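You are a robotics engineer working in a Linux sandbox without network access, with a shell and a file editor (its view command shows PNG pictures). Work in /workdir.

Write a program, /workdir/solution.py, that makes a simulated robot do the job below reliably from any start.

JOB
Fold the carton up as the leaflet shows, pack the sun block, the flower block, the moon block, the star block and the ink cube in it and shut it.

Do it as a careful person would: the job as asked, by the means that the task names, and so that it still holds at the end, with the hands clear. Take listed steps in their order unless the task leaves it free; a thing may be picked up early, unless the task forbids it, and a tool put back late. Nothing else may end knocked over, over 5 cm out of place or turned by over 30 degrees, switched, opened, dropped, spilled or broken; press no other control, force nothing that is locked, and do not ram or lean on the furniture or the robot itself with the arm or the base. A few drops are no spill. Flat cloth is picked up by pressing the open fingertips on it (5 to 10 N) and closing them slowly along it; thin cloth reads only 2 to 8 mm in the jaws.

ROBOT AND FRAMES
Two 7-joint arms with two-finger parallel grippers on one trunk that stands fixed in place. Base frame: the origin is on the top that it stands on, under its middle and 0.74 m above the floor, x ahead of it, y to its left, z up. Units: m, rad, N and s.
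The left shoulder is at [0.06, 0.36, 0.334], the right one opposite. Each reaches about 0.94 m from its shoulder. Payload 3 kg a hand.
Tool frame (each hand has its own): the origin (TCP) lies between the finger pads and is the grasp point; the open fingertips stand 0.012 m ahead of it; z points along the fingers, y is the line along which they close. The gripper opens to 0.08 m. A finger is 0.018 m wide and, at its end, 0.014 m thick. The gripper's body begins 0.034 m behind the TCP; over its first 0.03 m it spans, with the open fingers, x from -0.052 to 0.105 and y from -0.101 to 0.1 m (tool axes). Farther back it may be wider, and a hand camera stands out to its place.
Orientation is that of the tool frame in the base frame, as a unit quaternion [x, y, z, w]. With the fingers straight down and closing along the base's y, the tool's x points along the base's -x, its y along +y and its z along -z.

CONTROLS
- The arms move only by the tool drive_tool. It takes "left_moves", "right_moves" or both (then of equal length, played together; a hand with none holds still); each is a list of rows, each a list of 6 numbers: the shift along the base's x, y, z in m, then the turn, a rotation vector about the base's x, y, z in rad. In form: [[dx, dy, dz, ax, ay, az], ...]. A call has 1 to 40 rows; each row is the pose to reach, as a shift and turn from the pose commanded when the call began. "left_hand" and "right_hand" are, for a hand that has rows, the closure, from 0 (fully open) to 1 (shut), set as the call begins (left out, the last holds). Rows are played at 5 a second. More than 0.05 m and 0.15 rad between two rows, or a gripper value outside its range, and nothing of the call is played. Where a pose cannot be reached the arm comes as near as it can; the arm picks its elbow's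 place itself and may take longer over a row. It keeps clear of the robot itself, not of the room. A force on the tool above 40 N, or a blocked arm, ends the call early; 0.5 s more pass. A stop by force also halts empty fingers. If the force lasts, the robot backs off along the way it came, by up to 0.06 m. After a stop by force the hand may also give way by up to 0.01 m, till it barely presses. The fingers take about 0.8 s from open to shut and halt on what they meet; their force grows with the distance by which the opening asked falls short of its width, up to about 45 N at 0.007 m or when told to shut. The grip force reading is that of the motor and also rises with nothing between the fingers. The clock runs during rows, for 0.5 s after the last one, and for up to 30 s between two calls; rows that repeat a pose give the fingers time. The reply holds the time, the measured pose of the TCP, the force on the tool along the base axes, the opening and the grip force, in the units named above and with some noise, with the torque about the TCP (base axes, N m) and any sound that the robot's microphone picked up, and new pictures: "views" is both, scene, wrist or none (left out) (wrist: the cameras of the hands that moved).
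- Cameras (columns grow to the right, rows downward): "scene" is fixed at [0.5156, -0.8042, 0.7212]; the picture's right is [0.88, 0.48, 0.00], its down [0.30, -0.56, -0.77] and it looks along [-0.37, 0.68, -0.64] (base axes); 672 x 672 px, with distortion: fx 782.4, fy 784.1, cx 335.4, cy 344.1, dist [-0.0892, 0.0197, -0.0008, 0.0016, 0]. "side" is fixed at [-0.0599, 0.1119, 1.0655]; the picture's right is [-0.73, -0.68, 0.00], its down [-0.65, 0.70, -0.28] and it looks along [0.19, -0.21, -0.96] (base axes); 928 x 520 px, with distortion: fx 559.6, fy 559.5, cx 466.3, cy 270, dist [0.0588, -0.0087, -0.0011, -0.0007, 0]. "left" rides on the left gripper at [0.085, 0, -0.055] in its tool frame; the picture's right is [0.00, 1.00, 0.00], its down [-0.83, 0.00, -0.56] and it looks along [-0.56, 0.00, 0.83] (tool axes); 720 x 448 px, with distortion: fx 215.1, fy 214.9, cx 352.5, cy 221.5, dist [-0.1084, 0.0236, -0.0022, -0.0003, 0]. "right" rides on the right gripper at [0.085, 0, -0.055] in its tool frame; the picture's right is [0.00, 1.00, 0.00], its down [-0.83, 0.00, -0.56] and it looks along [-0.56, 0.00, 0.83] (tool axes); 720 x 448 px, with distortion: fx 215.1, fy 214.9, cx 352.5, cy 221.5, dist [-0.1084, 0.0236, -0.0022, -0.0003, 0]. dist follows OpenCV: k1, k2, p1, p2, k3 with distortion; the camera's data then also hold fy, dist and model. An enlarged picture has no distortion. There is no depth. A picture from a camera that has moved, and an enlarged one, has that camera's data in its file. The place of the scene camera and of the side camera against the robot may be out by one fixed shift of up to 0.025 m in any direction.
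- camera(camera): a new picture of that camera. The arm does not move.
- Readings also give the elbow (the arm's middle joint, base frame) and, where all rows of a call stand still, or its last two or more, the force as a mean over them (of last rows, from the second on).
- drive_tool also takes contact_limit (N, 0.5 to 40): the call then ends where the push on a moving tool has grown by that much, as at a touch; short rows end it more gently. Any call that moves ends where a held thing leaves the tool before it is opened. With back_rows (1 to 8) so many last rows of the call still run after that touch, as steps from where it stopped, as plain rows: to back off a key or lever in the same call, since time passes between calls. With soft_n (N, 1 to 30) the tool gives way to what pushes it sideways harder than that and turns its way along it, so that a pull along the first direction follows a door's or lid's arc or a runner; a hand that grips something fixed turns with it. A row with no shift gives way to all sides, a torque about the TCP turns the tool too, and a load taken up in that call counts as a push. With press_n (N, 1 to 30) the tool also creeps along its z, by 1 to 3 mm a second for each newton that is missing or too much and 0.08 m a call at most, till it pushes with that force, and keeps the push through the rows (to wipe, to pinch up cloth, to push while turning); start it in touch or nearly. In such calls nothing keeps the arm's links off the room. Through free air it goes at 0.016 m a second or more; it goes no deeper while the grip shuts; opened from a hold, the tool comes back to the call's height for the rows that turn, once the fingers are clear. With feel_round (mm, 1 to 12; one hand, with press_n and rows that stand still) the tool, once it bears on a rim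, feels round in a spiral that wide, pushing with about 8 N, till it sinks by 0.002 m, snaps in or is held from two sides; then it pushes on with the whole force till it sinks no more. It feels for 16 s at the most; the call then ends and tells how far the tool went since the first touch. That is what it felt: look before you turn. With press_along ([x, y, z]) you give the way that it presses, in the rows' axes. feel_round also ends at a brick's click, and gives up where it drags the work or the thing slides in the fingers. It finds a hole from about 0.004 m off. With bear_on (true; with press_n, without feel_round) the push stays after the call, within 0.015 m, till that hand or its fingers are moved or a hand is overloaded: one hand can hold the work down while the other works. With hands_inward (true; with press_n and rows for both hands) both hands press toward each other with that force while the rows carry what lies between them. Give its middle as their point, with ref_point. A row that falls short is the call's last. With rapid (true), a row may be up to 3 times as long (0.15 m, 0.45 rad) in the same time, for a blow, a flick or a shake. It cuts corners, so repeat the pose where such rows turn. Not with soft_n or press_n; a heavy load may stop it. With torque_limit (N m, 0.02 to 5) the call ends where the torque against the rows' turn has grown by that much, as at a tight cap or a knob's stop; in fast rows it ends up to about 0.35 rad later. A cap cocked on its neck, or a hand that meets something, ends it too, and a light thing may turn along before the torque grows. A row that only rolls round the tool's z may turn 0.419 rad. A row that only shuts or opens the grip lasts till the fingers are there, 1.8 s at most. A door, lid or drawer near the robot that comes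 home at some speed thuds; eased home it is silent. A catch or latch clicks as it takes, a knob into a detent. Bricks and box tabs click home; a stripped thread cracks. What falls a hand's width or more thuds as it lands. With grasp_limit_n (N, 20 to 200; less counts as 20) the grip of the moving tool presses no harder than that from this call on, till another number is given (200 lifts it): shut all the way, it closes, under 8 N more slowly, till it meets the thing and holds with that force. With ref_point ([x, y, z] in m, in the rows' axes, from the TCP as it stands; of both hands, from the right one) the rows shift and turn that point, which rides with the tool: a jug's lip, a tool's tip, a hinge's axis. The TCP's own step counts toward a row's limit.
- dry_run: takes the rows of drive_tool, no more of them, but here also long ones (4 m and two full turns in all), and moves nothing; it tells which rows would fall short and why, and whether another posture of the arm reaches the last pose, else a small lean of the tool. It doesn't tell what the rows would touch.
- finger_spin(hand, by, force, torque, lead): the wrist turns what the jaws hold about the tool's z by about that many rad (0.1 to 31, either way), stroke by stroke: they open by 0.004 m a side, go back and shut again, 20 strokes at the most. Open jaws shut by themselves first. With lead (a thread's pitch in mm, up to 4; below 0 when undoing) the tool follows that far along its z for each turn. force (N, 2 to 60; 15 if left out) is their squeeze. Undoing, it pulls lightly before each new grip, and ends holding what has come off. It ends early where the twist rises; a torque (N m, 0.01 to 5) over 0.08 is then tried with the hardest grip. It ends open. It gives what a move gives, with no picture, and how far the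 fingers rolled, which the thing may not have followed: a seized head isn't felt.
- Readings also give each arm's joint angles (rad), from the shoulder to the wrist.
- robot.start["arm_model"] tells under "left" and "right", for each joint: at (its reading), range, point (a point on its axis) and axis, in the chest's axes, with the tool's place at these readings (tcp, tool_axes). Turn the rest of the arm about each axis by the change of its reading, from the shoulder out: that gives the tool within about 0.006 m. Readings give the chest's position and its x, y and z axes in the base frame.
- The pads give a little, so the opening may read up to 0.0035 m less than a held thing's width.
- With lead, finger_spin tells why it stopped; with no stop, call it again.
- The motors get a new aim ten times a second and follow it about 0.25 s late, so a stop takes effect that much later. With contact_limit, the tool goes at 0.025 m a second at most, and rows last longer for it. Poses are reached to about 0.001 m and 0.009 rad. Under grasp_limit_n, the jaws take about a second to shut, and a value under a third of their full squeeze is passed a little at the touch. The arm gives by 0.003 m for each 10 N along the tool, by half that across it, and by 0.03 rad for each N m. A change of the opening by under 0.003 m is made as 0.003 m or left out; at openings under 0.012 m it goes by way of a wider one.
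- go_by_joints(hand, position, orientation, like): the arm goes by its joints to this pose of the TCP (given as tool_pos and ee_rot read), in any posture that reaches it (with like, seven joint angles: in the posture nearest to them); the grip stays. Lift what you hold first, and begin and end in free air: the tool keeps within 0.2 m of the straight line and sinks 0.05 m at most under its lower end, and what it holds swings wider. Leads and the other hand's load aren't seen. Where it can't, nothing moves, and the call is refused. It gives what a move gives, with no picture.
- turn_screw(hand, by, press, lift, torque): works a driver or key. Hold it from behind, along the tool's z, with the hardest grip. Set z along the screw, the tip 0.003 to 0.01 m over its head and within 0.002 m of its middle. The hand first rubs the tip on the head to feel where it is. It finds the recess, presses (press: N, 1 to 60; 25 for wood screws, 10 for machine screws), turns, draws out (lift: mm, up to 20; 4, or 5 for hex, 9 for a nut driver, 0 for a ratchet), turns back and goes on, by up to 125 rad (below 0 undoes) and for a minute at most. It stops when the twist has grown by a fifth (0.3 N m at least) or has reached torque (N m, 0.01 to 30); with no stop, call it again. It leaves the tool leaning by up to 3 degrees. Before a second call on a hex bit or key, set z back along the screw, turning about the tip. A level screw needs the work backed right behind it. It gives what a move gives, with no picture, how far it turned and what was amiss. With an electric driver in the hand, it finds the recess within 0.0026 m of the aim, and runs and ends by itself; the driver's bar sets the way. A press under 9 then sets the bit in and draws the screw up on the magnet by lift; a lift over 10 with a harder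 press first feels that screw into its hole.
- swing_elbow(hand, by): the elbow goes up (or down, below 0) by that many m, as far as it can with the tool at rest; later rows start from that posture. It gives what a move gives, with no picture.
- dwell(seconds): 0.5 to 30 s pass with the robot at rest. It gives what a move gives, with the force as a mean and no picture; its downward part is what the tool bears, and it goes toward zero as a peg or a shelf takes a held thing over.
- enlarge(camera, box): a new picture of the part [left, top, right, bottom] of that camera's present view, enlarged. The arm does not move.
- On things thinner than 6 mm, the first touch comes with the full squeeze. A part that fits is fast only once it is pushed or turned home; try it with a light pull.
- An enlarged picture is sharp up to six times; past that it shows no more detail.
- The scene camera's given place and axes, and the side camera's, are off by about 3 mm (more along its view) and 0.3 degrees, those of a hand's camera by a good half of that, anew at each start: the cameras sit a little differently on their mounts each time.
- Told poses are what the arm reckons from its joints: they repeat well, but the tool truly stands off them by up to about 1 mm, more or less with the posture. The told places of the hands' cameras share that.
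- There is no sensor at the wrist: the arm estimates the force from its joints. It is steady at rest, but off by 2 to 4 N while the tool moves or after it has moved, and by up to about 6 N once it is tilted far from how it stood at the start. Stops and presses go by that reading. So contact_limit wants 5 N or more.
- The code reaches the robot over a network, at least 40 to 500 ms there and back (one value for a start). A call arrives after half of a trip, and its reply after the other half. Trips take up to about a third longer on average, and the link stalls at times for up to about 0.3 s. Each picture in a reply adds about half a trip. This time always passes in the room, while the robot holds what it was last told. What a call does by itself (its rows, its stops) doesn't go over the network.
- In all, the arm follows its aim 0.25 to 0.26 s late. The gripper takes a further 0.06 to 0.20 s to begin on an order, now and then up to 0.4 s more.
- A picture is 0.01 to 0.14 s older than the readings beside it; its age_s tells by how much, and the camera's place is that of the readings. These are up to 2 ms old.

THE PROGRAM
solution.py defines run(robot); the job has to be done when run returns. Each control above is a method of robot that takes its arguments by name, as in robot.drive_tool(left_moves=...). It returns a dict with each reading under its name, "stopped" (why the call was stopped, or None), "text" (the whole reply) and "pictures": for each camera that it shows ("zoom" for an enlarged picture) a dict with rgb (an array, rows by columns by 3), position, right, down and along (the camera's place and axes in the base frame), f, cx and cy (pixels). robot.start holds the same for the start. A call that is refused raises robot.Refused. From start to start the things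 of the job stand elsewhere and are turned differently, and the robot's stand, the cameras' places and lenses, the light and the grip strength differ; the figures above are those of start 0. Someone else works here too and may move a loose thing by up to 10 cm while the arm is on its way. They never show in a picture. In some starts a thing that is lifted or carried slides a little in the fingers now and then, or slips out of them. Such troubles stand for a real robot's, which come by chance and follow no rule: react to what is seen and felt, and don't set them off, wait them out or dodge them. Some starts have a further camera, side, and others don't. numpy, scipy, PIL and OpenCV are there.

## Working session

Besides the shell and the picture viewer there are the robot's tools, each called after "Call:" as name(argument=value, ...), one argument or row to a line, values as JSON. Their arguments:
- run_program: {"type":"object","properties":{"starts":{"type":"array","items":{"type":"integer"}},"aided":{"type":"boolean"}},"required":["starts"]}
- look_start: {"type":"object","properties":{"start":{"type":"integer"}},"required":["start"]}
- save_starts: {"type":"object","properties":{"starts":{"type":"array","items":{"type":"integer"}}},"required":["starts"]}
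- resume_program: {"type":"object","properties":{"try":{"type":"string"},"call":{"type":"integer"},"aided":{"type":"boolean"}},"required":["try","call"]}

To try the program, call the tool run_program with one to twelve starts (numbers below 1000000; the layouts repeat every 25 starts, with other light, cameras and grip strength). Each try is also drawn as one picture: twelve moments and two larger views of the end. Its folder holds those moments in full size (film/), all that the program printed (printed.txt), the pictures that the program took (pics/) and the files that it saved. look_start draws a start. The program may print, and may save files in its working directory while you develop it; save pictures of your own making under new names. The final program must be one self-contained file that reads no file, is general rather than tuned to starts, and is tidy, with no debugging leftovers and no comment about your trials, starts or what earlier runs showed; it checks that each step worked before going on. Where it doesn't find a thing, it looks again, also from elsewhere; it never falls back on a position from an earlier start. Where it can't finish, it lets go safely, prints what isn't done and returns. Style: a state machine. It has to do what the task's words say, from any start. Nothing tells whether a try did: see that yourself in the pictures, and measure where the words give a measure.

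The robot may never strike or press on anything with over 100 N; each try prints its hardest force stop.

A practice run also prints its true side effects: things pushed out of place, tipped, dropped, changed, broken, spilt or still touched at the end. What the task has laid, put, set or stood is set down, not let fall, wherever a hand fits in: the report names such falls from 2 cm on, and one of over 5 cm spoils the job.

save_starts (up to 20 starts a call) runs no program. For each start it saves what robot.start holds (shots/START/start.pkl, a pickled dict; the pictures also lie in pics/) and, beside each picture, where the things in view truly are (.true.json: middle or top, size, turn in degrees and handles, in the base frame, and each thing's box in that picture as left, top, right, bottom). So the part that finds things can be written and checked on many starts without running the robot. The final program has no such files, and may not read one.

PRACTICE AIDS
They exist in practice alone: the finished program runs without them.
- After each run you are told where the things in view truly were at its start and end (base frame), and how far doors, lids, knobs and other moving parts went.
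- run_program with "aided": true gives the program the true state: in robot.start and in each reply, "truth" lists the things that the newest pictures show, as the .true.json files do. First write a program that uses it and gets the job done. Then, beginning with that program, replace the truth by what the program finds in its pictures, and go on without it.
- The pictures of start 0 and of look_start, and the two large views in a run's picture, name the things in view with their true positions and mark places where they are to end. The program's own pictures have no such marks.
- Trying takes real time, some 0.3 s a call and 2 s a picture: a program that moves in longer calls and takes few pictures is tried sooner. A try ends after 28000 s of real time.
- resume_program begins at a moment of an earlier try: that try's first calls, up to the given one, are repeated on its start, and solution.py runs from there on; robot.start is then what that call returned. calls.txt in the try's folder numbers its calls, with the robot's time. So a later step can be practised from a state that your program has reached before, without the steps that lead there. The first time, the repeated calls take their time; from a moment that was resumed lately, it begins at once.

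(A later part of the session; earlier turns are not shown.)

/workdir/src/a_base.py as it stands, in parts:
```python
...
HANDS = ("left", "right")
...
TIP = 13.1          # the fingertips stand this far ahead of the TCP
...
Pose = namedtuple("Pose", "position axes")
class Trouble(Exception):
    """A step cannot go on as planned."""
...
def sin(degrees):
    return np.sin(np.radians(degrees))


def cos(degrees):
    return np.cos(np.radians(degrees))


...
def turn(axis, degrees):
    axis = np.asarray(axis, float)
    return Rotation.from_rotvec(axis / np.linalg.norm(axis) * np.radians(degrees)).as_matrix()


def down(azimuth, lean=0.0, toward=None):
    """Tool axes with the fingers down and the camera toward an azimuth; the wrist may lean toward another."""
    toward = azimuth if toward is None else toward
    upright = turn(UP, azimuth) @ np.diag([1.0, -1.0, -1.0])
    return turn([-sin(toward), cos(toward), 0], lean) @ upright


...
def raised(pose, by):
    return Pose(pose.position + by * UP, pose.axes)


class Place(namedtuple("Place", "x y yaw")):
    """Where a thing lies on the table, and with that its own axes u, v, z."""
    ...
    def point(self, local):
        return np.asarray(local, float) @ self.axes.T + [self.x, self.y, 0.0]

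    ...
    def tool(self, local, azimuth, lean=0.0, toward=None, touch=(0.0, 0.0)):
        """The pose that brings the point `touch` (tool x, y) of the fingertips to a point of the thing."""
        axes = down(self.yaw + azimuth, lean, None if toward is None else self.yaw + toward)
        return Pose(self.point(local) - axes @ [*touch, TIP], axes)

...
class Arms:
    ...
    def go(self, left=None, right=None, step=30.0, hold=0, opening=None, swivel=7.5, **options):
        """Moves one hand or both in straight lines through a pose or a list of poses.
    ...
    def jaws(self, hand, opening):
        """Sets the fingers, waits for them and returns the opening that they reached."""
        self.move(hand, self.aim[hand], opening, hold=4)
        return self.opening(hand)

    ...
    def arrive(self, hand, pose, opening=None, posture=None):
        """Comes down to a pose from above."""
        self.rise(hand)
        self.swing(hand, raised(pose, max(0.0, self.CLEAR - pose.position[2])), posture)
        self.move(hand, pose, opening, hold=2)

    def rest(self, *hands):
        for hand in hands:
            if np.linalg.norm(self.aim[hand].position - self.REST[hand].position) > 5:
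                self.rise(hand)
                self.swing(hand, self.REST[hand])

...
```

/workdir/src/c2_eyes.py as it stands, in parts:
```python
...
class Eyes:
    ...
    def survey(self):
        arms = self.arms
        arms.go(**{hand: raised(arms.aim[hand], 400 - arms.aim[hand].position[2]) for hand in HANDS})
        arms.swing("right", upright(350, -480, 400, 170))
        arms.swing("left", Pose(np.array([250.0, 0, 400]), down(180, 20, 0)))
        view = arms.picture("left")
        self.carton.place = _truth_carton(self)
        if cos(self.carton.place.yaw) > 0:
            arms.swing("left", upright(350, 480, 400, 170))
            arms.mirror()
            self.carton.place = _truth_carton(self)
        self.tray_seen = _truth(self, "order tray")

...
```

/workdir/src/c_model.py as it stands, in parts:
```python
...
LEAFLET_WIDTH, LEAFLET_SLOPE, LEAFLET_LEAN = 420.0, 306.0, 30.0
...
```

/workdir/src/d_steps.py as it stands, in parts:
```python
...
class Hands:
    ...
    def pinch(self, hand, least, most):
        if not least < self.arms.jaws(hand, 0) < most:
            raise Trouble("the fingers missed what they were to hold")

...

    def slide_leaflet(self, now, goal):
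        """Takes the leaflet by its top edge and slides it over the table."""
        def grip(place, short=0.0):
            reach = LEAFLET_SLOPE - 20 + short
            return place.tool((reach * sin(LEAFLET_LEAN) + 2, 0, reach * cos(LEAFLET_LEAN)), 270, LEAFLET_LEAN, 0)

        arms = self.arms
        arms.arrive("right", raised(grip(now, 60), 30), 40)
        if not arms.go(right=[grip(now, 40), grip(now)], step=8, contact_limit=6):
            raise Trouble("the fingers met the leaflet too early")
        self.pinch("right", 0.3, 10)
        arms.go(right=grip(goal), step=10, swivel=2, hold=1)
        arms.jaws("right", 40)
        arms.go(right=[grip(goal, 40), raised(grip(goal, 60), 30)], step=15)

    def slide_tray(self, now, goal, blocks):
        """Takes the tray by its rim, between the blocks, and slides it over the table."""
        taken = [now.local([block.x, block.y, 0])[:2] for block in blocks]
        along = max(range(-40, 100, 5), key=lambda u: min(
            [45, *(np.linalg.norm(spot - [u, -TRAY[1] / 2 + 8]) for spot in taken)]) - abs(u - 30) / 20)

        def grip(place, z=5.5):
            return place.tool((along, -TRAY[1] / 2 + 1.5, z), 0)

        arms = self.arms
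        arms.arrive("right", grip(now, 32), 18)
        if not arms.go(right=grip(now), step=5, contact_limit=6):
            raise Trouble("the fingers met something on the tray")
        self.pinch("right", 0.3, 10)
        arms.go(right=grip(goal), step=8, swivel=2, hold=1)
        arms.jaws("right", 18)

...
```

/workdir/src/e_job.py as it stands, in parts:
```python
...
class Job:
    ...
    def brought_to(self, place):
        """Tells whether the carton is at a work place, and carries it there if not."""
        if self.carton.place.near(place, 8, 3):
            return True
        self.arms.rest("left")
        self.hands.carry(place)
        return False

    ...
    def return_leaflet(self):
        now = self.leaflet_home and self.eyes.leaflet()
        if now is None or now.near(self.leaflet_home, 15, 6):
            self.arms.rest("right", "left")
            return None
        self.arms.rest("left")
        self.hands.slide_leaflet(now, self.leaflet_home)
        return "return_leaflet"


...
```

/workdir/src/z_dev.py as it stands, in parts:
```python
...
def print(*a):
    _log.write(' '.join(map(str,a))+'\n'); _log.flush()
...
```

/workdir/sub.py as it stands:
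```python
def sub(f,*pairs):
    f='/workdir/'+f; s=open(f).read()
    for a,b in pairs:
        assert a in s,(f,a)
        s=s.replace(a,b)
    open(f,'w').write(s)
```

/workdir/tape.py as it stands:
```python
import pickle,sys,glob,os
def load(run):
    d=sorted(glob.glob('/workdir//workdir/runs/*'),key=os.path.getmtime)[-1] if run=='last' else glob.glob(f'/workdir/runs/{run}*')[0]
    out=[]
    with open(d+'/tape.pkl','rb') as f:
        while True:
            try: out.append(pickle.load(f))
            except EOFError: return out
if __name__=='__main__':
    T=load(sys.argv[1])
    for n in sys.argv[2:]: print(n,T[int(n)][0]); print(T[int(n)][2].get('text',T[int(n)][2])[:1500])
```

View /workdir/runs/057_start7/film/11_31s.png

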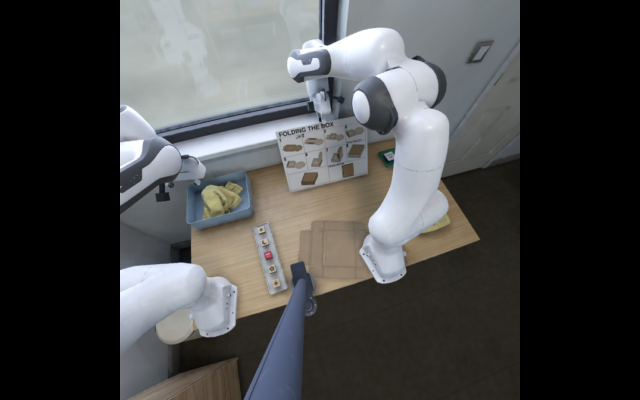

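```bash
cd /workdir && python3 -c "
from tape import load
T=load('057')
for i in (13,14,15):
    print(T[i][2]['text'][:1500]); print('---')
"
```

```text
t: 27.5
left_tool_pos: [0.3798, 0.2998, 0.3298]
left_ee_rot: [0.089, 0.996, 0.002, 0.0]
left_wrist_force: [0.8, -2.0, 1.5]
left_ft_torque: [0.3, 0.02, 0.21]
left_opening: 0.0801
left_grasp_force: 0.0
left_joint angles: [0.182, -0.714, 0.005, 2.728, 0.0, 1.129, 0.009]
left_elbow: [-0.0819, 0.3858, 0.6272]
right_tool_pos: [0.5915, -0.2546, 0.2597]
right_ee_rot: [-0.682, 0.684, 0.183, -0.186]
right_wrist_force: [-2.6, -2.4, 4.3]
right_ft_torque: [0.03, -0.03, 0.08]
right_opening: 0.0029
right_grasp_force: 33.9
right_joint angles: [0.182, 0.375, -0.019, 1.705, 0.086, 1.583, -1.426]
right_elbow: [0.25, -0.3271, 0.598]
right joints allow a turn about the tool's z of: [3.665, -2.269]
chest position: [-0.0001, -0.0, 0.334]
chest axes: [[1.0, 0.0, 0.0001], [0.0, 1.0, 0.0], [-0.0001, 0.0, 1.0]]
head pan, tilt: [-0.281, 1.093]
---
t: 29.9
left_tool_pos: [0.3798, 0.2998, 0.3298]
left_ee_rot: [0.089, 0.996, 0.002, -0.001]
left_wrist_force: [0.8, -2.1, 1.6]
left_mean force: [0.75, -1.98, 1.57]
left_ft_torque: [0.31, 0.03, 0.21]
left_opening: 0.0801
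left_grasp_force: 0.0
left_joint angles: [0.182, -0.714, 0.005, 2.728, 0.0, 1.129, 0.009]
left_elbow: [-0.0819, 0.3858, 0.6272]
right_tool_pos: [0.5912, -0.2547, 0.2596]
right_ee_rot: [-0.681, 0.684, 0.182, -0.185]
right_wrist_force: [-0.4, -2.9, 0.0]
right_mean force: [-0.51, -2.82, -0.05]
right_ft_torque: [0.13, -0.12, 0.07]
right_opening: 0.0399
right_grasp_force: 0.2
right_joint angles: [0.182, 0.374, -0.017, 1.709, 0.086, 1.58, -1.426]
right_elbow: [0.249, -0.3271, 0.5983]
right joints allow a turn about the tool's z of: [3.665, -2.269]
chest position: [-0.0001, -0.0, 0.334]
chest axes: [[1.0, 0.0, 0.0], [0.0, 1.0, 0.0], [0.0, 0.0, 1.0]]
head pan, tilt: [-0.281, 1.093]
---
t: 31.0
left_tool_pos: [0.3798, 0.2999, 0.3298]
left_ee_rot: [0.089, 0.996, 0.002, 0.0]
left_wrist_force: [0.6, -2.0, 1.5]
left_ft_torque: [0.3, 0.0, 0.17]
left_opening: 0.0801
left_grasp_force: 0.0
left_joint angles: [0.182, -0.714, 0.005, 2.728, 0.0, 1.129, 0.009]
left_elbow: [-0.0819, 0.3858, 0.6272]
right_tool_pos: [0.5989, -0.2545, 0.2743]
right_ee_rot: [-0.681, 0.684, 0.182, -0.185]
right_wrist_force: [0.9, -1.7, -2.2]
right_ft_torque: [-0.09, 0.19, 0.02]
right_opening: 0.0399
right_grasp_force: 0.0
right_joint angles: [0.178, 0.384, -0.017, 1.653, 0.084, 1.625, -1.424]
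right_elbow: [0.2519, -0.327, 0.596]
right joints allow a turn about the tool's z of: [3.665, -2.269]
the right wrist leant on something, up to 24 N
chest position: [-0.0001, -0.0, 0.334]
chest axes: [[1.0, 0.0, 0.0001], [0.0, 1.0, 0.0], [-0.0001, 0.0, 1.0]]
head pan, tilt: [-0.281, 1.093]
stops so far: 1
stopped in row 3 (right hand): the arm was blocked (hand on something outside); the commanded pose is now the measured one
---
```

```bash
cd /workdir && python3 - <<'E'
from sub import sub
sub('src/d_steps.py',('''        """Takes the leaflet by its top edge and slides it over the table."""
        def grip(place, short=0.0):
            reach = LEAFLET_SLOPE - 20 + short
            return place.tool((reach * sin(LEAFLET_LEAN) + 2, 0, reach * cos(LEAFLET_LEAN)), 270, LEAFLET_LEAN, 0)

        arms = self.arms
        arms.arrive("right", raised(grip(now, 60), 30), 40)
''','''        """Takes the leaflet by a top corner, so that the wrist keeps off what is behind it, and slides it."""
        def grip(place, short=0.0):
            reach = LEAFLET_SLOPE - 25
            spot = place.point((reach * sin(LEAFLET_LEAN) + 2, 28 - LEAFLET_WIDTH / 2, reach * cos(LEAFLET_LEAN)))
            axes = place.axes @ turn((cos(LEAFLET_LEAN), 0, -sin(LEAFLET_LEAN)), 52) @ down(270, LEAFLET_LEAN, 0)
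            return Pose(spot - (TIP + short) * axes[:, 2], axes)

        arms = self.arms
        arms.arrive("right", grip(now, 65), 40)
'''),
('''[grip(now, 40), grip(now)], step=8''','''grip(now), step=8'''),
('''arms.go(right=[grip(goal, 40), raised(grip(goal, 60), 30)], step=15)''','''arms.go(right=grip(goal, 60), step=15)'''))
E
cat dev/fake2.py; ./fk 7 -v | head -40
```

```text
"kinematic stand-in for the robot and the world: checks the clearances of solution.py offline"
import sys,os,json,glob,pickle; sys.path.insert(0,'/workdir'); sys.path.insert(0,'/workdir/dev')
from fake import *
import fake
LIM=float(os.environ.get('LIM',20))/1000
class F2(Fake):
    state=''; board=None; basket=None
    def margins(s,moved):
        c=Fake.margins(s,moved)
        for h in moved:
            del c[h[0]+' leaf']; A=arm(h,s.q[h],s.w[h]); m=A[A[:,4]>=2]
            if s.board and not (s.gripping and h=='right'):
                Q=s.board.local(m[:,:3]*1000)/1000; c[h[0]+' leaf']=(leaf(Q,m[:,3],0,-0.21,0.21)+0.01,'')
            c[h[0]+' flip']=(0.02+(1.3-abs(s.q[h][4]))*0.03,'')
            if s.basket:
                d=np.maximum(np.abs(m[:,:3]-[0.478,s.basket,0])-[0.11,0.145,0.085],0); c[h[0]+' basket']=((np.linalg.norm(d,axis=1)-m[:,3]).min(),'')
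        return c
    def report(s,cs,moved,what):
        bad=[]
        for k in cs[0]:
            i=int(np.argmin([c[k][0] for c in cs])); d,x=cs[i][k]
            if d<LIM: bad.append(f'{k} {d*1000:.0f}{x}@{i}/{len(cs)}')
        if bad or '-v' in sys.argv: print(s.n,s.state,what,' '.join(f'{h[0]}={np.round(s.tcp(h)[0]*1000).astype(int).tolist()} q={toj("right",s.q[h]).round(1).tolist()}' for h in moved).replace(', ',','),'|','; '.join(bad))
    def solve(s,h,p,R):
        s.line.append((s.n,s.state,h,p,R,s.w[h],False)); return Fake.solve(s,h,p,R)
    def go_by_joints(s,hand,position,orientation,like=None):
        o=Fake.go_by_joints(s,hand,position,orientation,like); s.line.append((s.n,s.state,hand,*s.tcp(hand),s.w[hand],s.q[hand].copy())); return o
    def reply(s,text=''):
        o=Fake.reply(s,text)
        for h in s.q: o[h+'_opening']=max(o[h+'_opening'],0.028 if s.state=='pack' else 0.003)
        return o
def main(start):
    src=open('/workdir/solution.py').read(); os.makedirs('/tmp/fk',exist_ok=True); os.chdir('/tmp/fk'); g={}; exec(compile(src,'solution.py','exec'),g)
    P=g['Place']; T={}
    for f in glob.glob(f'/workdir/shots/{start}/pics/*.true.json'):
        for t in json.load(open(f))['things']: T[t['name']]=t
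    o=pickle.load(open(f'/workdir/shots/{start}/start.pkl','rb')); R=F2(o,0); R.gripping=False; R.line=[]
    g['_T'].update(T)
    class E: pass
    e=E(); e.arms=E(); e.arms.mirrored=mir=abs(T['carton']['yaw'])<90
    W=dict(carton=g['_truth_place'](mir),leaflet=g['_truth'](e,'box folding leaflet'),packed=[]); ink=g['_truth'](e,'ink cube'); W['tray']=ink._replace(yaw=g['wrapped'](ink.yaw,90))
    R.board=W['leaflet']; R.basket=T['blue basket']['centre'][1] if 'blue basket' in T and not mir else None
    def blocks(): return [P(*W['tray'].point((u,0,0))[:2],W['tray'].yaw) for u in (-122,-61,0,61,122)[len(W['packed']):]]+W['packed']
    g['Arms'].picture=lambda *a,**k:None
    g['fake_world'](W,blocks) if 'fake_world' in g else None
    def tc(eyes): return W['carton']
    g['_truth_carton']=tc; g['_truth']=lambda e,n:W['tray' if 'tray' in n else 'leaflet']; g['_truth_blocks']=lambda e:blocks()
    H=g['Hands']
    def wrap(name,after):
        f=getattr(H,name)
        def w(self,*a,**k):
            old=R.state; R.state=name; R.gripping=name=='slide_leaflet'; r=f(self,*a,**k); W['carton']=self.carton.place; after(self,self.carton.angle,*a); R.state=old; R.gripping=False; return r
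        setattr(H,name,w)
    def setall(A,names,v):
        for n in names: A[n]=v
    def leaflet(s,A,n,goal): W['leaflet']=R.board=goal
    wrap('slide_leaflet',leaflet); wrap('slide_tray',lambda s,A,n,goal,b:W.update(tray=goal)); wrap('drag_blank',lambda s,A,goal:W.update(carton=goal))
    wrap('carry',lambda *a:0); wrap('fold_pair',lambda s,A,p,goal=None:setall(A,g['SIDES'] if p is g['SIDE_PAIR'] else g['WINGS'],84))
    wrap('fold_ears',lambda s,A,end,sides:setall(A,g['ears'](end).values(),88)); wrap('fold_front',lambda s,A:setall(A,g['FRONT']+g['SIDES'],90))
    wrap('fold_back',lambda s,A:setall(A,['back wall'],32)); wrap('fold_flap',lambda s,A:setall(A,['flap'],68))
    wrap('pack',lambda s,A,b,spot:W['packed'].append(P(*W['carton'].point((*spot,0))[:2],W['carton'].yaw))); wrap('shut',lambda s,A:setall(A,['back wall','lid'],90))
    wrap('push_box',lambda s,A,by:W.update(carton=W['carton']._replace(x=W['carton'].x-by)))
    g['_inner'](R); pickle.dump(R.line,open('/tmp/fk/line.pkl','wb')); print('end',start,R.n,'calls',round(R.t),'s')
for a in sys.argv[1:]:
    if a[0]!='-': main(int(a))
1   l=[520,427,400] q=[-0.2,-0.3,0.0,2.2,0.0,1.2,-0.1] r=[594,-184,400] q=[0.2,0.0,0.1,1.9,-0.0,1.2,0.3] | 
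2  joints r=[350,-480,400] q=[-0.4,-0.8,0.0,2.6,0.0,1.3,-0.2] | 
3  joints l=[250,0,400] q=[1.1,-0.4,-0.1,2.3,0.2,1.4,0.9] | 
4  joints r=[350,-480,330] q=[-0.4,-0.8,-0.0,2.8,0.0,1.1,-0.2] | 
5  joints l=[440,-130,420] q=[0.9,0.2,-0.0,1.6,0.0,1.4,0.9] | 
6  joints l=[380,300,330] q=[0.2,-0.7,0.0,2.7,0.0,1.1,0.0] | 
7 slide_leaflet joints r=[467,-501,285] q=[-0.6,0.2,0.0,2.0,0.5,1.8,-2.0] | 
8 slide_leaflet  r=[467,-501,285] q=[-0.6,0.2,0.0,2.0,0.5,1.8,-2.0] | 
9 slide_leaflet  r=[448,-449,250] q=[-0.6,0.1,0.0,2.2,0.6,1.7,-2.0] | 
10 slide_leaflet  r=[448,-449,250] q=[-0.6,0.1,0.0,2.2,0.6,1.7,-2.0] | 
11 slide_leaflet  r=[587,-447,250] q=[-0.5,0.5,0.1,1.7,0.6,1.7,-1.9] | 
12 slide_leaflet  r=[587,-447,250] q=[-0.5,0.5,0.1,1.7,0.6,1.7,-1.9] | 
13 slide_leaflet  r=[605,-494,282] q=[-0.5,0.6,0.1,1.5,0.6,1.9,-1.8] | 
14  joints r=[350,-480,330] q=[-0.4,-0.8,-0.0,2.8,0.0,1.1,-0.2] | 
15  joints l=[440,-130,420] q=[0.9,0.2,-0.0,1.6,0.0,1.4,0.9] | 
16  joints l=[380,300,330] q=[0.2,-0.7,0.0,2.7,0.0,1.1,0.0] | 
17  joints r=[200,130,200] q=[1.3,0.1,-0.0,2.3,0.0,0.7,-0.3] | 
18 slide_tray joints r=[190,81,140] q=[1.3,0.1,0.0,2.5,0.0,0.5,-1.9] | 
19 slide_tray  r=[190,81,45] q=[1.3,0.4,0.0,2.5,0.0,0.3,-1.9] | 
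20 slide_tray  r=[190,81,19] q=[1.3,0.4,0.0,2.5,0.0,0.2,-1.9] | 
21 slide_tray  r=[190,81,19] q=[1.3,0.4,0.0,2.5,0.0,0.2,-1.9] | 
22 slide_tray  r=[210,176,19] q=[1.3,0.6,-0.0,2.2,0.0,0.4,-1.9] | 
23 slide_tray  r=[210,176,19] q=[1.3,0.6,-0.0,2.2,0.0,0.4,-1.9] | 
24   r=[210,176,140] q=[1.3,0.3,-0.0,2.2,0.0,0.6,-1.9] | 
25  joints r=[200,130,200] q=[1.3,0.1,-0.0,2.3,0.0,0.7,-0.3] | 
26  joints r=[350,-480,330] q=[-0.4,-0.8,-0.0,2.8,0.0,1.1,-0.2] | 
27  joints l=[240,-150,260] q=[1.1,0.1,0.0,2.1,0.4,1.1,1.0] | 
28 drag_blank joints l=[171,-135,140] q=[1.3,0.2,0.0,2.4,0.0,0.6,1.0] | 
29 drag_blank  l=[171,-135,23] q=[1.3,0.5,0.0,2.3,0.0,0.3,1.0] | 
30 drag_blank  l=[171,-135,13] q=[1.3,0.5,0.0,2.3,0.0,0.3,1.0] | 
31 drag_blank  l=[262,-73,13] q=[1.2,0.5,-0.0,2.4,0.1,0.2,1.0] | 
32   l=[262,-73,140] q=[1.2,0.1,-0.1,2.5,0.0,0.5,1.0] | 
33  joints l=[240,-150,260] q=[1.1,0.1,0.0,2.1,0.4,1.1,1.0] | 
34 fold_pair joints l=[128,-140,140] q=[1.0,0.2,0.4,2.4,-0.2,0.6,1.5] | 
35 fold_pair  l=[128,-140,138] q=[1.0,0.2,0.4,2.4,-0.2,0.6,1.6] | 
36 fold_pair joints r=[396,-140,140] q=[-0.0,-0.1,0.6,2.7,0.1,0.5,0.5] | 
37 fold_pair  r=[396,-140,138] q=[-0.0,-0.0,0.6,2.7,0.1,0.5,0.5] | 
38 fold_pair  l=[106,-140,19] q=[1.2,0.5,0.2,2.3,-0.4,0.3,1.8] r=[398,-140,19] q=[0.2,0.4,0.2,2.6,-0.6,0.2,1.0] | l mast 15@5/7
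39 fold_pair  l=[106,-140,11] q=[1.2,0.5,0.2,2.3,-0.4,0.3,1.8] r=[398,-140,11] q=[0.2,0.4,0.2,2.6,-0.7,0.1,1.1] | l mast 14@3/5
40 fold_pair  l=[115,-140,18] q=[1.1,0.5,0.3,2.3,-0.4,0.3,1.7] r=[389,-140,18] q=[0.4,0.4,0.1,2.7,-0.8,0.1,1.2] | Traceback (most recent call last):
  File "/workdir/dev/fake2.py", line 65, in <module>
    if a[0]!='-': main(int(a))
                  ~~~~^^^^^^^^
  File "/workdir/dev/fake2.py", line 63, in main
    g['_inner'](R); pickle.dump(R.line,open('/tmp/fk/line.pkl','wb')); print('end',start,R.n,'calls',round(R.t),'s')
    ~~~~~~~~~~~^^^
  File "solution.py", line 928, in run
    state = getattr(job, state)()
  File "solution.py", line 888, in pack
    self.hands.pack(block, SPOTS[len(packed)])
    ~~~~~~~~~~~~~~~^^^^^^^^^^^^^^^^^^^^^^^^^^^
  File "/workdir/dev/fake2.py", line 52, in w
    old=R.state; R.state=name; R.gripping=name=='slide_leaflet'; r=f(self,*a,**k); W['carton']=self.carton.place; after(self,self.carton.angle,*a); R.state=old; R.gripping=False; return r
                                                                   ~^^^^^^^^^^^^^
  File "solution.py", line 713, in pack
    arms.go(right=[raised(grip, 58), self.at((*spot, 69), 90, 12)], step=20)
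    ~~~~~~~^^^^^^^^^^^^^^^^^^^^^^^^^^^^^^^^^^^^^^^^^^^^^^^^^^^^^^^^^^^^^^^^^
  File "solution.py", line 168, in go
    self.reply = self.robot.drive_tool(**call)
                 ~~~~~~~~~~~~~~~~~~~~~^^^^^^^^
  File "/workdir/dev/fake.py", line 46, in drive_tool
    s.t+=0.6; s.report(cs,moved,''); return s.reply()
              ~~~~~~~~^^^^^^^^^^^^^
  File "/workdir/dev/fake2.py", line 23, in report
    if bad or '-v' in sys.argv: print(s.n,s.state,what,' '.join(f'{h[0]}={np.round(s.tcp(h)[0]*1000).astype(int).tolist()} q={toj("right",s.q[h]).round(1).tolist()}' for h in moved).replace(', ',','),'|','; '.join(bad))
                                ~~~~~^^^^^^^^^^^^^^^^^^^^^^^^^^^^^^^^^^^^^^^^^^^^^^^^^^^^^^^^^^^^^^^^^^^^^^^^^^^^^^^^^^^^^^^^^^^^^^^^^^^^^^^^^^^^^^^^^^^^^^^^^^^^^^^^^^^^^^^^^^^^^^^^^^^^^^^^^^^^^^^^^^^^^^^^^^^^^^^^^^^^^^
BrokenPipeError: [Errno 32] Broken pipe
```

```bash
cd /workdir && python3 - <<'E'
from sub import sub
sub('dev/fake2.py',("""            if s.basket:""","""            c[h[0]+' window']=((0.77-m[:,0]-m[:,3]).min(),'')
            if s.basket:"""))
E
./fk 7 | cut -c1-200 | grep -v 'fold_pair\|fold_ears' | head -30; ./mk
```

```text
91   r=[298,-168,140] q=[0.1,-0.4,0.8,3.0,0.6,0.5,-1.3] | r lim 12J4@0/2
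92  joints r=[350,-480,330] q=[-0.4,-0.8,-0.0,2.8,0.0,1.1,-0.2] | r lim 14J4@0/16
129 fold_front  r=[363,-62,82] q=[0.8,0.2,0.0,2.6,1.5,0.3,-2.2] | r flip 13@1/4
130 fold_front  r=[363,-62,44] q=[0.8,0.3,0.0,2.5,1.7,0.3,-2.4] | r flip 7@4/5
131 fold_front  r=[360,-62,44] q=[0.8,0.3,0.0,2.5,1.8,0.3,-2.5] | r flip 6@0/6
132 fold_front  r=[344,-165,58] q=[0.7,0.2,-0.1,2.8,1.7,0.4,-2.6] | r flip 6@2/15
134 fold_front  l=[317,83,16] q=[1.3,0.4,-0.4,2.6,1.8,0.3,-2.3] | l flip 5@4/7; l basket 17@4/7
135 fold_front  l=[317,66,16] q=[1.3,0.4,-0.3,2.6,1.8,0.3,-2.3] | l flip 5@0/7; l basket 20@0/7
136 fold_front  l=[317,62,32] q=[1.4,0.4,-0.3,2.6,1.7,0.2,-2.2] r=[344,-165,41] q=[0.7,0.2,-0.1,2.7,1.8,0.4,-2.7] | l flip 6@0/8; r flip 5@6/8
137 fold_front  l=[317,-32,106] q=[1.7,0.3,-0.7,2.5,0.5,0.4,-0.9] | l flip 9@0/40
138 fold_front  l=[307,-72,61] q=[1.4,0.4,-0.2,2.4,1.3,0.2,-1.7] | arms 20L5R6@19/21; l flip 19@19/21
141 fold_front  l=[317,55,110] q=[1.6,0.1,-0.6,2.8,0.6,0.2,-1.2] r=[344,-165,43] q=[0.7,0.2,-0.1,2.7,1.8,0.4,-2.7] | r flip 6@0/2
145 fold_front  l=[252,-60,38] q=[1.3,0.4,-0.0,2.5,1.1,0.1,0.2] | arms 15L8R8@10/12
146 fold_front  r=[344,-165,45] q=[0.7,0.2,-0.1,2.7,1.8,0.4,-2.7] | arms 14L8R8@0/4; r flip 6@0/4
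147 fold_front  r=[387,-208,103] q=[0.6,-0.0,-0.2,2.8,0.9,0.3,-1.9] | r flip 9@0/4
236   r=[58,209,83] q=[0.8,0.6,0.7,2.2,-0.9,0.4,0.7] | arms 19L2R6@2/7
251 pack  r=[246,-33,23] q=[0.5,0.4,0.2,2.6,-1.4,-0.1,0.2] | r flip 18@4/6
252 pack  r=[246,-33,23] q=[0.5,0.4,0.2,2.6,-1.4,-0.1,0.2] | r flip 18@0/5
271 pack  r=[256,-68,23] q=[0.4,0.4,0.2,2.6,-1.7,-0.1,0.5] | r flip 8@4/6
272 pack  r=[256,-68,23] q=[0.4,0.4,0.2,2.6,-1.7,-0.1,0.5] | r flip 8@0/5
281 pack  r=[292,-95,23] q=[0.1,0.5,0.4,2.7,-1.4,-0.1,-0.0] | r flip 18@4/6
282 pack  r=[292,-95,23] q=[0.1,0.5,0.4,2.7,-1.4,-0.1,-0.0] | r flip 18@0/5
291 shut  l=[359,61,33] q=[0.4,0.4,0.4,2.7,0.3,-0.1,-0.9] | l basket 11@4/6
295 shut  l=[350,93,78] q=[0.1,0.2,0.6,2.8,0.3,-0.0,-0.9] | l basket 10@2/8
end 7 340 calls 601 s
ok None
```

Call:
run_program(
  starts=[7],
  aided=true,
)

```text
start 7: the program ran to its end; ended at 26 s after 13 calls; force stops 1, the hardest at 44 N; side effects: gift box leaflet is still touched; picture: runs/058_start7/film.png
truly, at the start (base frame, m): carton middle [0.107, -0.188, 0.002], turned 162.0 degrees; sun block middle [0.035, 0.104, 0.014], turned -85.0 degrees; carton inside top [0.107, -0.19, 0.003], turned 162.0 degrees; flower block middle [0.096, 0.109, 0.014], turned -85.0 degrees; moon block middle [0.218, 0.119, 0.014], turned -85.0 degrees; star block middle [0.278, 0.125, 0.014], turned -85.0 degrees; ink cube middle [0.157, 0.114, 0.014], turned -85.0 degrees; yellow t-shirt middle [0.481, 0.3, 0.036], its own corners (two of the hem, then the upper outer ends) [[0.402, 0.295, 0.005], [0.474, 0.303, 0.005], [0.53, 0.201, 0.005], [0.426, 0.376, 0.005]], the middle of its top edge [0.565, 0.277, 0.009], 20% lying open; blue basket middle [0.478, 0.29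, 0.04], turned -90.0 degrees; box folding leaflet middle [0.401, -0.256, 0.133], turned -91.0 degrees
truly, at the end (base frame, m): carton middle [0.107, -0.188, 0.002], turned 162.0 degrees; sun block middle [0.035, 0.104, 0.014], turned -85.0 degrees; carton inside top [0.107, -0.19, 0.003], turned 162.0 degrees; flower block middle [0.096, 0.109, 0.014], turned -85.0 degrees; moon block middle [0.218, 0.119, 0.014], turned -85.0 degrees; star block middle [0.278, 0.125, 0.014], turned -85.0 degrees; ink cube middle [0.157, 0.114, 0.014], turned -85.0 degrees; box folding leaflet middle [0.497, -0.253, 0.134], turned -93.0 degrees; fabric ink pad middle [0.506, -0.622, 0.015], turned -84.0 degrees; yellow t-shirt middle [0.481, 0.3, 0.036], its own corners (two of the hem, then the upper outer ends) [[0.402, 0.295, 0.005], [0.474, 0.303, 0.005], [0.53, 0.201, 0.005], [0.426, 0.376, 0.005]], the middle of its top edge [0.565, 0.277, 0.009], 20% lying open; blue basket middle [0.478, 0.29, 0.04], turned -90.0 degrees; green tray middle [0.508, -0.66, 0.008], turned -87.0 degrees; fabric stamp middle [0.51, -0.7, 0.035], turned -90.0 degrees; order tray middle [0.157, 0.114, 0.005], turned 5.0 degrees
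truly, parts that move: carton inner wall turns from 90 (shut) to 0 (open) degrees: 0 at the start, 0 to 0 on the way, 0 at the end; carton wall top turns from 90 (shut) to 0 (open) degrees: -0 at the start, -0 to -0 on the way, -0 at the end; carton left front ear turns from 90 (shut) to 0 (open) degrees: -0 at the start, -0 to -0 on the way, -0 at the end; carton front wall turns from 90 (shut) to 0 (open) degrees: -0 at the start, -0 to -0 on the way, -0 at the end; carton left lid wing turns from 90 (shut) to 0 (open) degrees: 0 at the start, 0 to 0 on the way, 0 at the end; carton left back ear turns from 90 (shut) to 0 (open) degrees: 0 at the start, 0 to 0 on the way, 0 at the end; carton left side turns from 90 (shut) to 0 (open) degrees: -0 at the start, -0 to -0 on the way, -0 at the end
```

```bash
cd /workdir && ./lg 058 8 16 | head -30; python3 -c "
from tape import load
T=load('058')
for i in (11,12,13):
    print('\n'.join(l for l in T[i][2]['text'].split('\n') if not l.startswith(('left','chest','head')))); print('---')
"
```

```text
/workdir/runs/058_start7
#8 go_by l=379,300,330 F=1,-2,2 op=80
#9 go_by r=468,-501,286 F=-1,-2,-1 op=80
#10 drive r=468,-501,285 F=-1,-2,-1 op=40
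#11 drive r=448,-450,250 F=1,-5,2 op=40
#12 drive r=448,-450,250 F=1,-5,2 op=3
#13 drive r=534,-448,250 F=13,-1,2 op=3 STOP stopped in row 11 (right hand): the force on the tool passed its limit at 44 N (the readings are from after the stop); t
Traceback (most recent call last):
  File "solution.py", line 1000, in run
    try: _inner(_Tape(robot))
         ~~~~~~^^^^^^^^^^^^^^
  File "solution.py", line 928, in run
    state = getattr(job, state)()
  File "solution.py", line 816, in clear_leaflet
    self.hands.slide_leaflet(now, Place(LEAFLET_ASIDE_X, now.y, 0))
    ~~~~~~~~~~~~~~~~~~~~~~~~^^^^^^^^^^^^^^^^^^^^^^^^^^^^^^^^^^^^^^^
  File "solution.py", line 439, in slide_leaflet
    arms.go(right=grip(goal), step=10, swivel=2, hold=1)
    ~~~~~~~^^^^^^^^^^^^^^^^^^^^^^^^^^^^^^^^^^^^^^^^^^^^^
  File "solution.py", line 178, in go
    raise Trouble(stopped)
<run_path>.Trouble: stopped in row 11 (right hand): the force on the tool passed its limit at 44 N (the readings are from after the stop); the commanded pose is now the measured one

t: 21.7
right_tool_pos: [0.448, -0.4495, 0.2501]
right_ee_rot: [-0.528, 0.698, 0.464, 0.141]
right_wrist_force: [1.1, -5.2, 1.5]
right_ft_torque: [0.29, 0.01, 0.01]
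right_opening: 0.0399
right_grasp_force: 0.1
right_joint angles: [-1.319, 0.197, 0.819, 2.218, 0.489, 1.602, -1.944]
right_elbow: [0.148, -0.459, 0.633]
right joints allow a turn about the tool's z of: [4.014, -2.793]
---
t: 23.7
right_tool_pos: [0.4481, -0.4499, 0.2501]
right_ee_rot: [-0.527, 0.698, 0.463, 0.14]
right_wrist_force: [0.6, -4.9, 1.7]
right_mean force: [0.72, -4.93, 1.74]
right_ft_torque: [0.03, -0.06, -0.02]
right_opening: 0.0029
right_grasp_force: 33.7
right_joint angles: [-1.319, 0.197, 0.819, 2.217, 0.487, 1.602, -1.943]
right_elbow: [0.148, -0.459, 0.633]
right joints allow a turn about the tool's z of: [4.014, -2.793]
---
t: 26.4
right_tool_pos: [0.5337, -0.4481, 0.2498]
right_ee_rot: [-0.517, 0.711, 0.447, 0.164]
right_wrist_force: [12.8, -1.1, 1.9]
right_ft_torque: [0.7, 0.95, 0.52]
right_opening: 0.0032
right_grasp_force: 37.1
right_joint angles: [-1.218, 0.412, 0.827, 2.009, 0.461, 1.51, -1.782]
right_elbow: [0.1781, -0.5062, 0.6008]
right joints allow a turn about the tool's z of: [4.014, -2.793]
stops so far: 1, the hardest at 44 N
stopped in row 11 (right hand): the force on the tool passed its limit at 44 N (the readings are from after the stop); the commanded pose is now the measured one
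---
```

View /workdir/runs/058_start7/film.png

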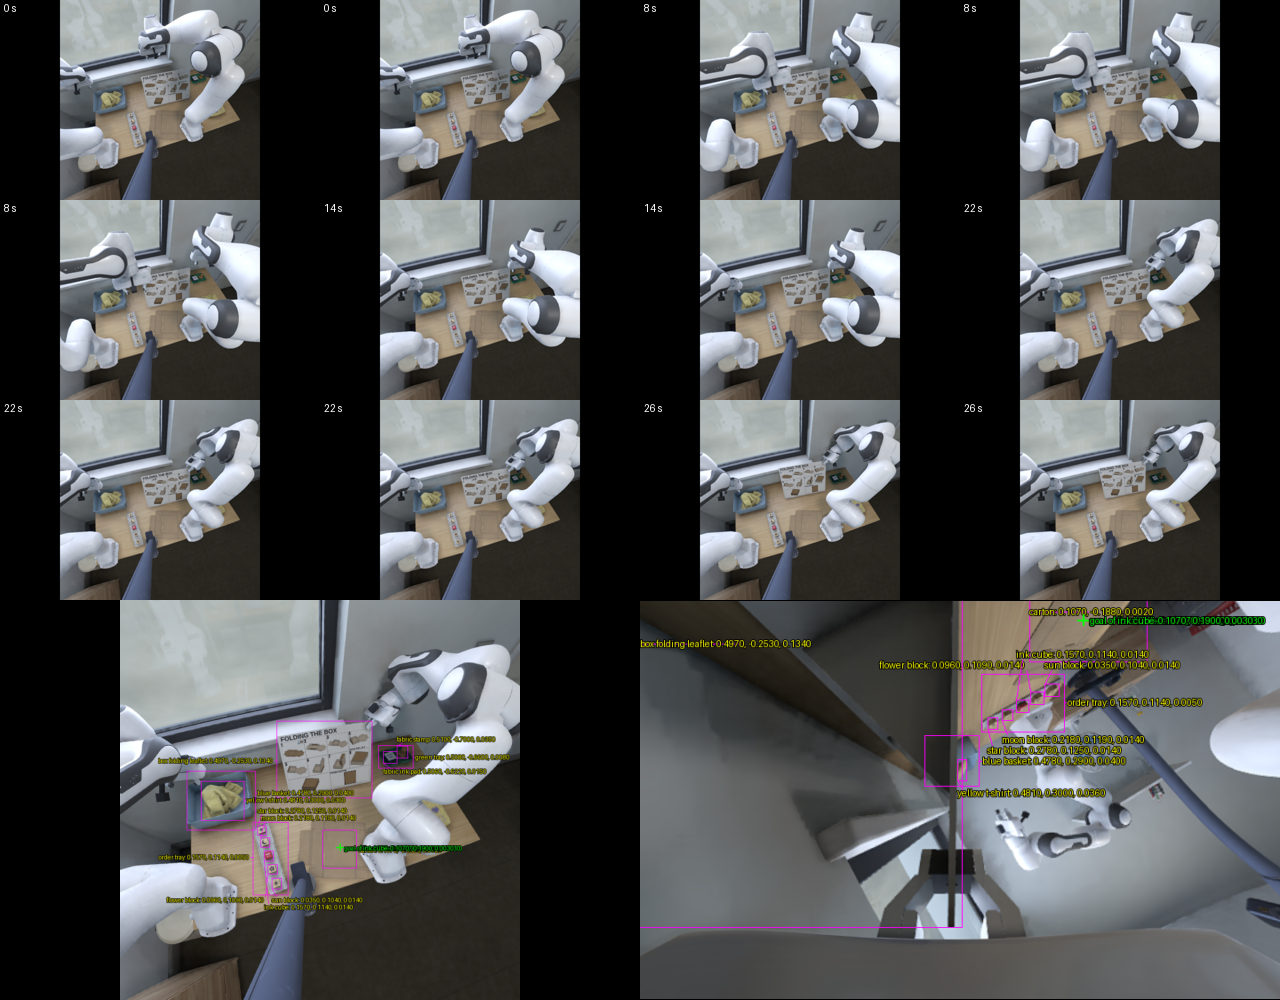

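```bash
cd /workdir && python3 - <<'E'
from sub import sub
s=open('src/d_steps.py').read()
a=s.index('    def slide_leaflet'); b=s.index('    def slide_tray')
s=s[:a]+'''    def slide_leaflet(self, now, goal):
        """Takes the leaflet by a top corner, so that the wrist keeps off what is behind it, and slides it."""
        def grip(place, short=0.0):
            reach = LEAFLET_SLOPE - 25
            spot = place.point((reach * sin(LEAFLET_LEAN) + 2, LEAFLET_WIDTH / 2 - 28, reach * cos(LEAFLET_LEAN)))
            axes = place.axes @ turn((cos(LEAFLET_LEAN), 0, -sin(LEAFLET_LEAN)), -55) @ down(90, LEAFLET_LEAN, 0)
            return Pose(spot - (TIP + short) * axes[:, 2], axes)

        arms = self.arms
        arms.arrive("left", grip(now, 60), 40)
        if not arms.go(left=grip(now), step=8, contact_limit=8):
            raise Trouble("the fingers met the leaflet too early")
        self.pinch("left", 0.3, 10)
        arms.go(left=grip(goal), step=6, swivel=2, hold=1, contact_limit=12)
        arms.jaws("left", 40)
        held = arms.aim["left"]
        arms.go(left=Pose(held.position - 60 * held.axes[:, 2], held.axes), step=15)

'''+s[b:]
open('src/d_steps.py','w').write(s)
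sub('src/e_job.py',('''        self.arms.rest("left")
        self.hands.slide_leaflet(now, Place(''','''        self.hands.slide_leaflet(now, Place('''),('''        self.arms.rest("left")
        self.hands.slide_leaflet(now, self.leaflet_home)''','''        self.hands.slide_leaflet(now, self.leaflet_home)'''))
sub('dev/fake2.py',("h=='right'):","h=='left'):"),("""((0.77-m[:,0]-m[:,3]).min(),'')""","""((np.where((m[:,1]-m[:,3]<-0.3)|(m[:,2]-m[:,3]<0.16),0.64,0.77)-m[:,0]-m[:,3]).min(),'')"""))
E
./fk 7 -v 2>&1| cut -c1-200 | grep 'leaflet\|window\|^1[3-7] '; ./fk 0 -v 2>&1| cut -c1-200 | grep 'leaflet\|window\|^1[3-7] '; python3 - <<'E'
import json,glob
for s in range(25):
    T={}
    for f in glob.glob(f'/workdir/shots/{s}/pics/*.true.json'):
        for t in json.load(open(f))['things']: T[t['name']]=t
    l=T.get('box folding leaflet'); c=T['carton']
    print(s,[round(x*1000) for x in c['centre'][:2]],c['yaw'],l and ([round(x*1000) for x in l['centre'][:2]],l['yaw']), T.get('blue basket',{}).get('centre'))
E
```

```text
6 slide_leaflet joints l=[473,-15,280] q=[0.5,0.1,-0.0,2.2,1.3,1.1,-1.6] | 
7 slide_leaflet  l=[473,-15,280] q=[0.5,0.1,-0.0,2.2,1.3,1.1,-1.6] | 
8 slide_leaflet  l=[455,-64,250] q=[0.6,0.2,0.0,2.2,1.4,1.0,-1.7] | l flip 18@7/8
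9 slide_leaflet  l=[455,-64,250] q=[0.6,0.2,0.0,2.2,1.4,1.0,-1.7] | l flip 18@0/5
10 slide_leaflet  l=[586,-62,250] q=[0.5,0.5,-0.0,1.8,1.2,1.2,-1.5] | l flip 19@0/23
11 slide_leaflet  l=[586,-62,250] q=[0.5,0.5,-0.0,1.8,1.2,1.2,-1.5] | 
12 slide_leaflet  l=[603,-12,280] q=[0.4,0.4,-0.1,1.8,1.2,1.3,-1.5] | 
13  joints l=[440,-130,420] q=[0.9,0.2,-0.0,1.6,0.0,1.4,0.9] | l leaf 11@2/16
14  joints l=[380,300,330] q=[0.2,-0.7,0.0,2.7,0.0,1.1,0.0] | 
15  joints r=[200,130,200] q=[1.3,0.1,-0.0,2.3,0.0,0.7,-0.3] | 
16 slide_tray joints r=[190,81,140] q=[1.3,0.1,0.0,2.5,0.0,0.5,-1.9] | 
17 slide_tray  r=[190,81,45] q=[1.3,0.4,0.0,2.5,0.0,0.3,-1.9] | 
328 slide_leaflet joints l=[603,-12,280] q=[0.1,0.4,0.3,1.8,1.1,1.2,-1.5] | 
329 slide_leaflet  l=[603,-12,280] q=[0.1,0.4,0.3,1.8,1.1,1.2,-1.5] | 
330 slide_leaflet  l=[586,-62,250] q=[0.2,0.5,0.3,1.8,1.1,1.1,-1.5] | 
331 slide_leaflet  l=[586,-62,250] q=[0.2,0.5,0.3,1.8,1.1,1.1,-1.5] | 
332 slide_leaflet  l=[455,-64,250] q=[0.2,0.2,0.4,2.2,1.3,1.0,-1.6] | l flip 20@21/23
333 slide_leaflet  l=[455,-64,250] q=[0.2,0.2,0.4,2.2,1.3,1.0,-1.6] | l flip 20@0/5
334 slide_leaflet  l=[473,-15,280] q=[0.2,0.1,0.3,2.2,1.2,1.1,-1.6] | 
2  joints r=[350,-480,400] q=[-0.4,-0.8,0.0,2.6,0.0,1.3,-0.2] | r window 5@2/16
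6 slide_leaflet joints l=[553,-4,280] q=[0.2,0.3,0.2,1.9,1.1,1.3,-1.6] | 
7 slide_leaflet  l=[553,-4,280] q=[0.2,0.3,0.2,1.9,1.1,1.3,-1.6] | 
8 slide_leaflet  l=[531,-52,250] q=[0.3,0.4,0.2,1.9,1.1,1.2,-1.6] | 
9 slide_leaflet  l=[531,-52,250] q=[0.3,0.4,0.2,1.9,1.1,1.2,-1.6] | 
10 slide_leaflet  l=[586,-35,250] q=[0.3,0.5,0.2,1.8,1.1,1.1,-1.5] | 
11 slide_leaflet  l=[586,-35,250] q=[0.3,0.5,0.2,1.8,1.1,1.1,-1.5] | 
12 slide_leaflet  l=[603,14,280] q=[0.2,0.4,0.1,1.8,1.1,1.2,-1.5] | 
13  joints l=[440,-130,420] q=[0.9,0.2,-0.0,1.6,0.0,1.4,0.9] | l leaf 9@2/16
14  joints l=[380,300,330] q=[0.2,-0.7,0.0,2.7,0.0,1.1,0.0] | 
15  joints r=[200,130,200] q=[1.3,0.1,-0.0,2.3,0.0,0.7,-0.3] | 
16 slide_tray joints r=[208,73,140] q=[1.2,0.1,0.0,2.5,0.0,0.5,-2.0] | 
17 slide_tray  r=[208,73,45] q=[1.2,0.4,0.0,2.5,0.0,0.3,-2.0] | 
328 slide_leaflet joints l=[603,14,280] q=[0.1,0.4,0.2,1.8,1.1,1.2,-1.5] | 
329 slide_leaflet  l=[603,14,280] q=[0.1,0.4,0.2,1.8,1.1,1.2,-1.5] | 
330 slide_leaflet  l=[586,-35,250] q=[0.2,0.5,0.3,1.8,1.1,1.1,-1.5] | 
331 slide_leaflet  l=[586,-35,250] q=[0.2,0.5,0.3,1.8,1.1,1.1,-1.5] | 
332 slide_leaflet  l=[531,-52,250] q=[0.2,0.4,0.3,1.9,1.1,1.1,-1.6] | 
333 slide_leaflet  l=[531,-52,250] q=[0.2,0.4,0.3,1.9,1.1,1.1,-1.6] | 
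334 slide_leaflet  l=[553,-4,280] q=[0.1,0.3,0.3,1.9,1.0,1.2,-1.6] | 
0 [136, -174] 165.0 ([461, -238], -96.0) [0.478, 0.29, 0.04]
1 [144, 151] -4.0 None None
2 [129, -153] -179.0 ([473, -155], -84.0) [0.478, 0.29, 0.04]
3 [146, -139] 166.0 ([452, -194], -101.0) [0.478, 0.29, 0.04]
4 [123, -158] 151.0 ([423, -196], -90.0) [0.478, 0.29, 0.04]
5 [183, -108] -146.0 ([510, -51], -89.0) [0.478, 0.34, 0.04]
6 [137, -119] 174.0 ([421, -248], -88.0) [0.478, 0.29, 0.04]
7 [107, -188] 162.0 ([401, -256], -91.0) [0.478, 0.29, 0.04]
8 [130, -146] 172.0 ([400, -226], -95.0) [0.478, 0.34, 0.04]
9 [191, -113] 148.0 ([497, -111], -99.0) [0.478, 0.34, 0.04]
10 [162, -109] -173.0 ([496, -122], -83.0) [0.478, 0.34, 0.04]
11 [138, -196] -176.0 ([445, -177], -81.0) [0.478, 0.29, 0.04]
12 [190, -155] 172.0 ([500, -56], -84.0) [0.478, 0.34, 0.04]
13 [116, -143] 170.0 ([414, -175], -91.0) [0.478, 0.29, 0.04]
14 [207, -119] 167.0 ([519, -86], -91.0) [0.478, 0.34, 0.04]
15 [161, -119] -171.0 ([524, -63], -91.0) [0.478, 0.34, 0.04]
16 [134, -138] -179.0 ([423, -174], -96.0) [0.478, 0.34, 0.04]
17 [150, -178] 169.0 ([453, -193], -78.0) [0.478, 0.29, 0.04]
18 [158, -137] 147.0 ([419, -222], -96.0) [0.478, 0.34, 0.04]
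19 [179, -134] 173.0 ([514, -87], -89.0) [0.478, 0.34, 0.04]
20 [244, -93] -165.0 ([515, -46], -88.0) [0.478, 0.34, 0.04]
21 [152, -149] 166.0 ([432, -184], -102.0) [0.478, 0.34, 0.04]
22 [179, -177] -152.0 ([482, -206], -79.0) [0.478, 0.29, 0.04]
23 [167, -91] 160.0 ([462, -50], -87.0) [0.478, 0.34, 0.04]
24 [169, 130] 15.0 None None
```

```bash
cd /workdir && python3 - <<'E'
from sub import sub
sub('src/d_steps.py',('''        arms.go(left=Pose(held.position - 60 * held.axes[:, 2], held.axes), step=15)
''','''        clear = held.position - 55 * held.axes[:, 2]
        arms.go(left=[Pose(clear, held.axes), Pose(clear + [-50, 20, 60], held.axes)], step=15)
'''))
sub('src/c2_eyes.py',('''        arms.go(**{hand: raised(arms.aim[hand], 400 - arms.aim[hand].position[2]) for hand in HANDS})
''','''        arms.go(**{hand: [Pose(np.array([x, pose.position[1], 400]), pose.axes) for x in (pose.position[0], 470)]
                   for hand, pose in arms.aim.items()})
'''))
E
./fk 0 2>&1| cut -c1-200 | grep 'leaf\|window'; ./mk
```

```text
ok None
```

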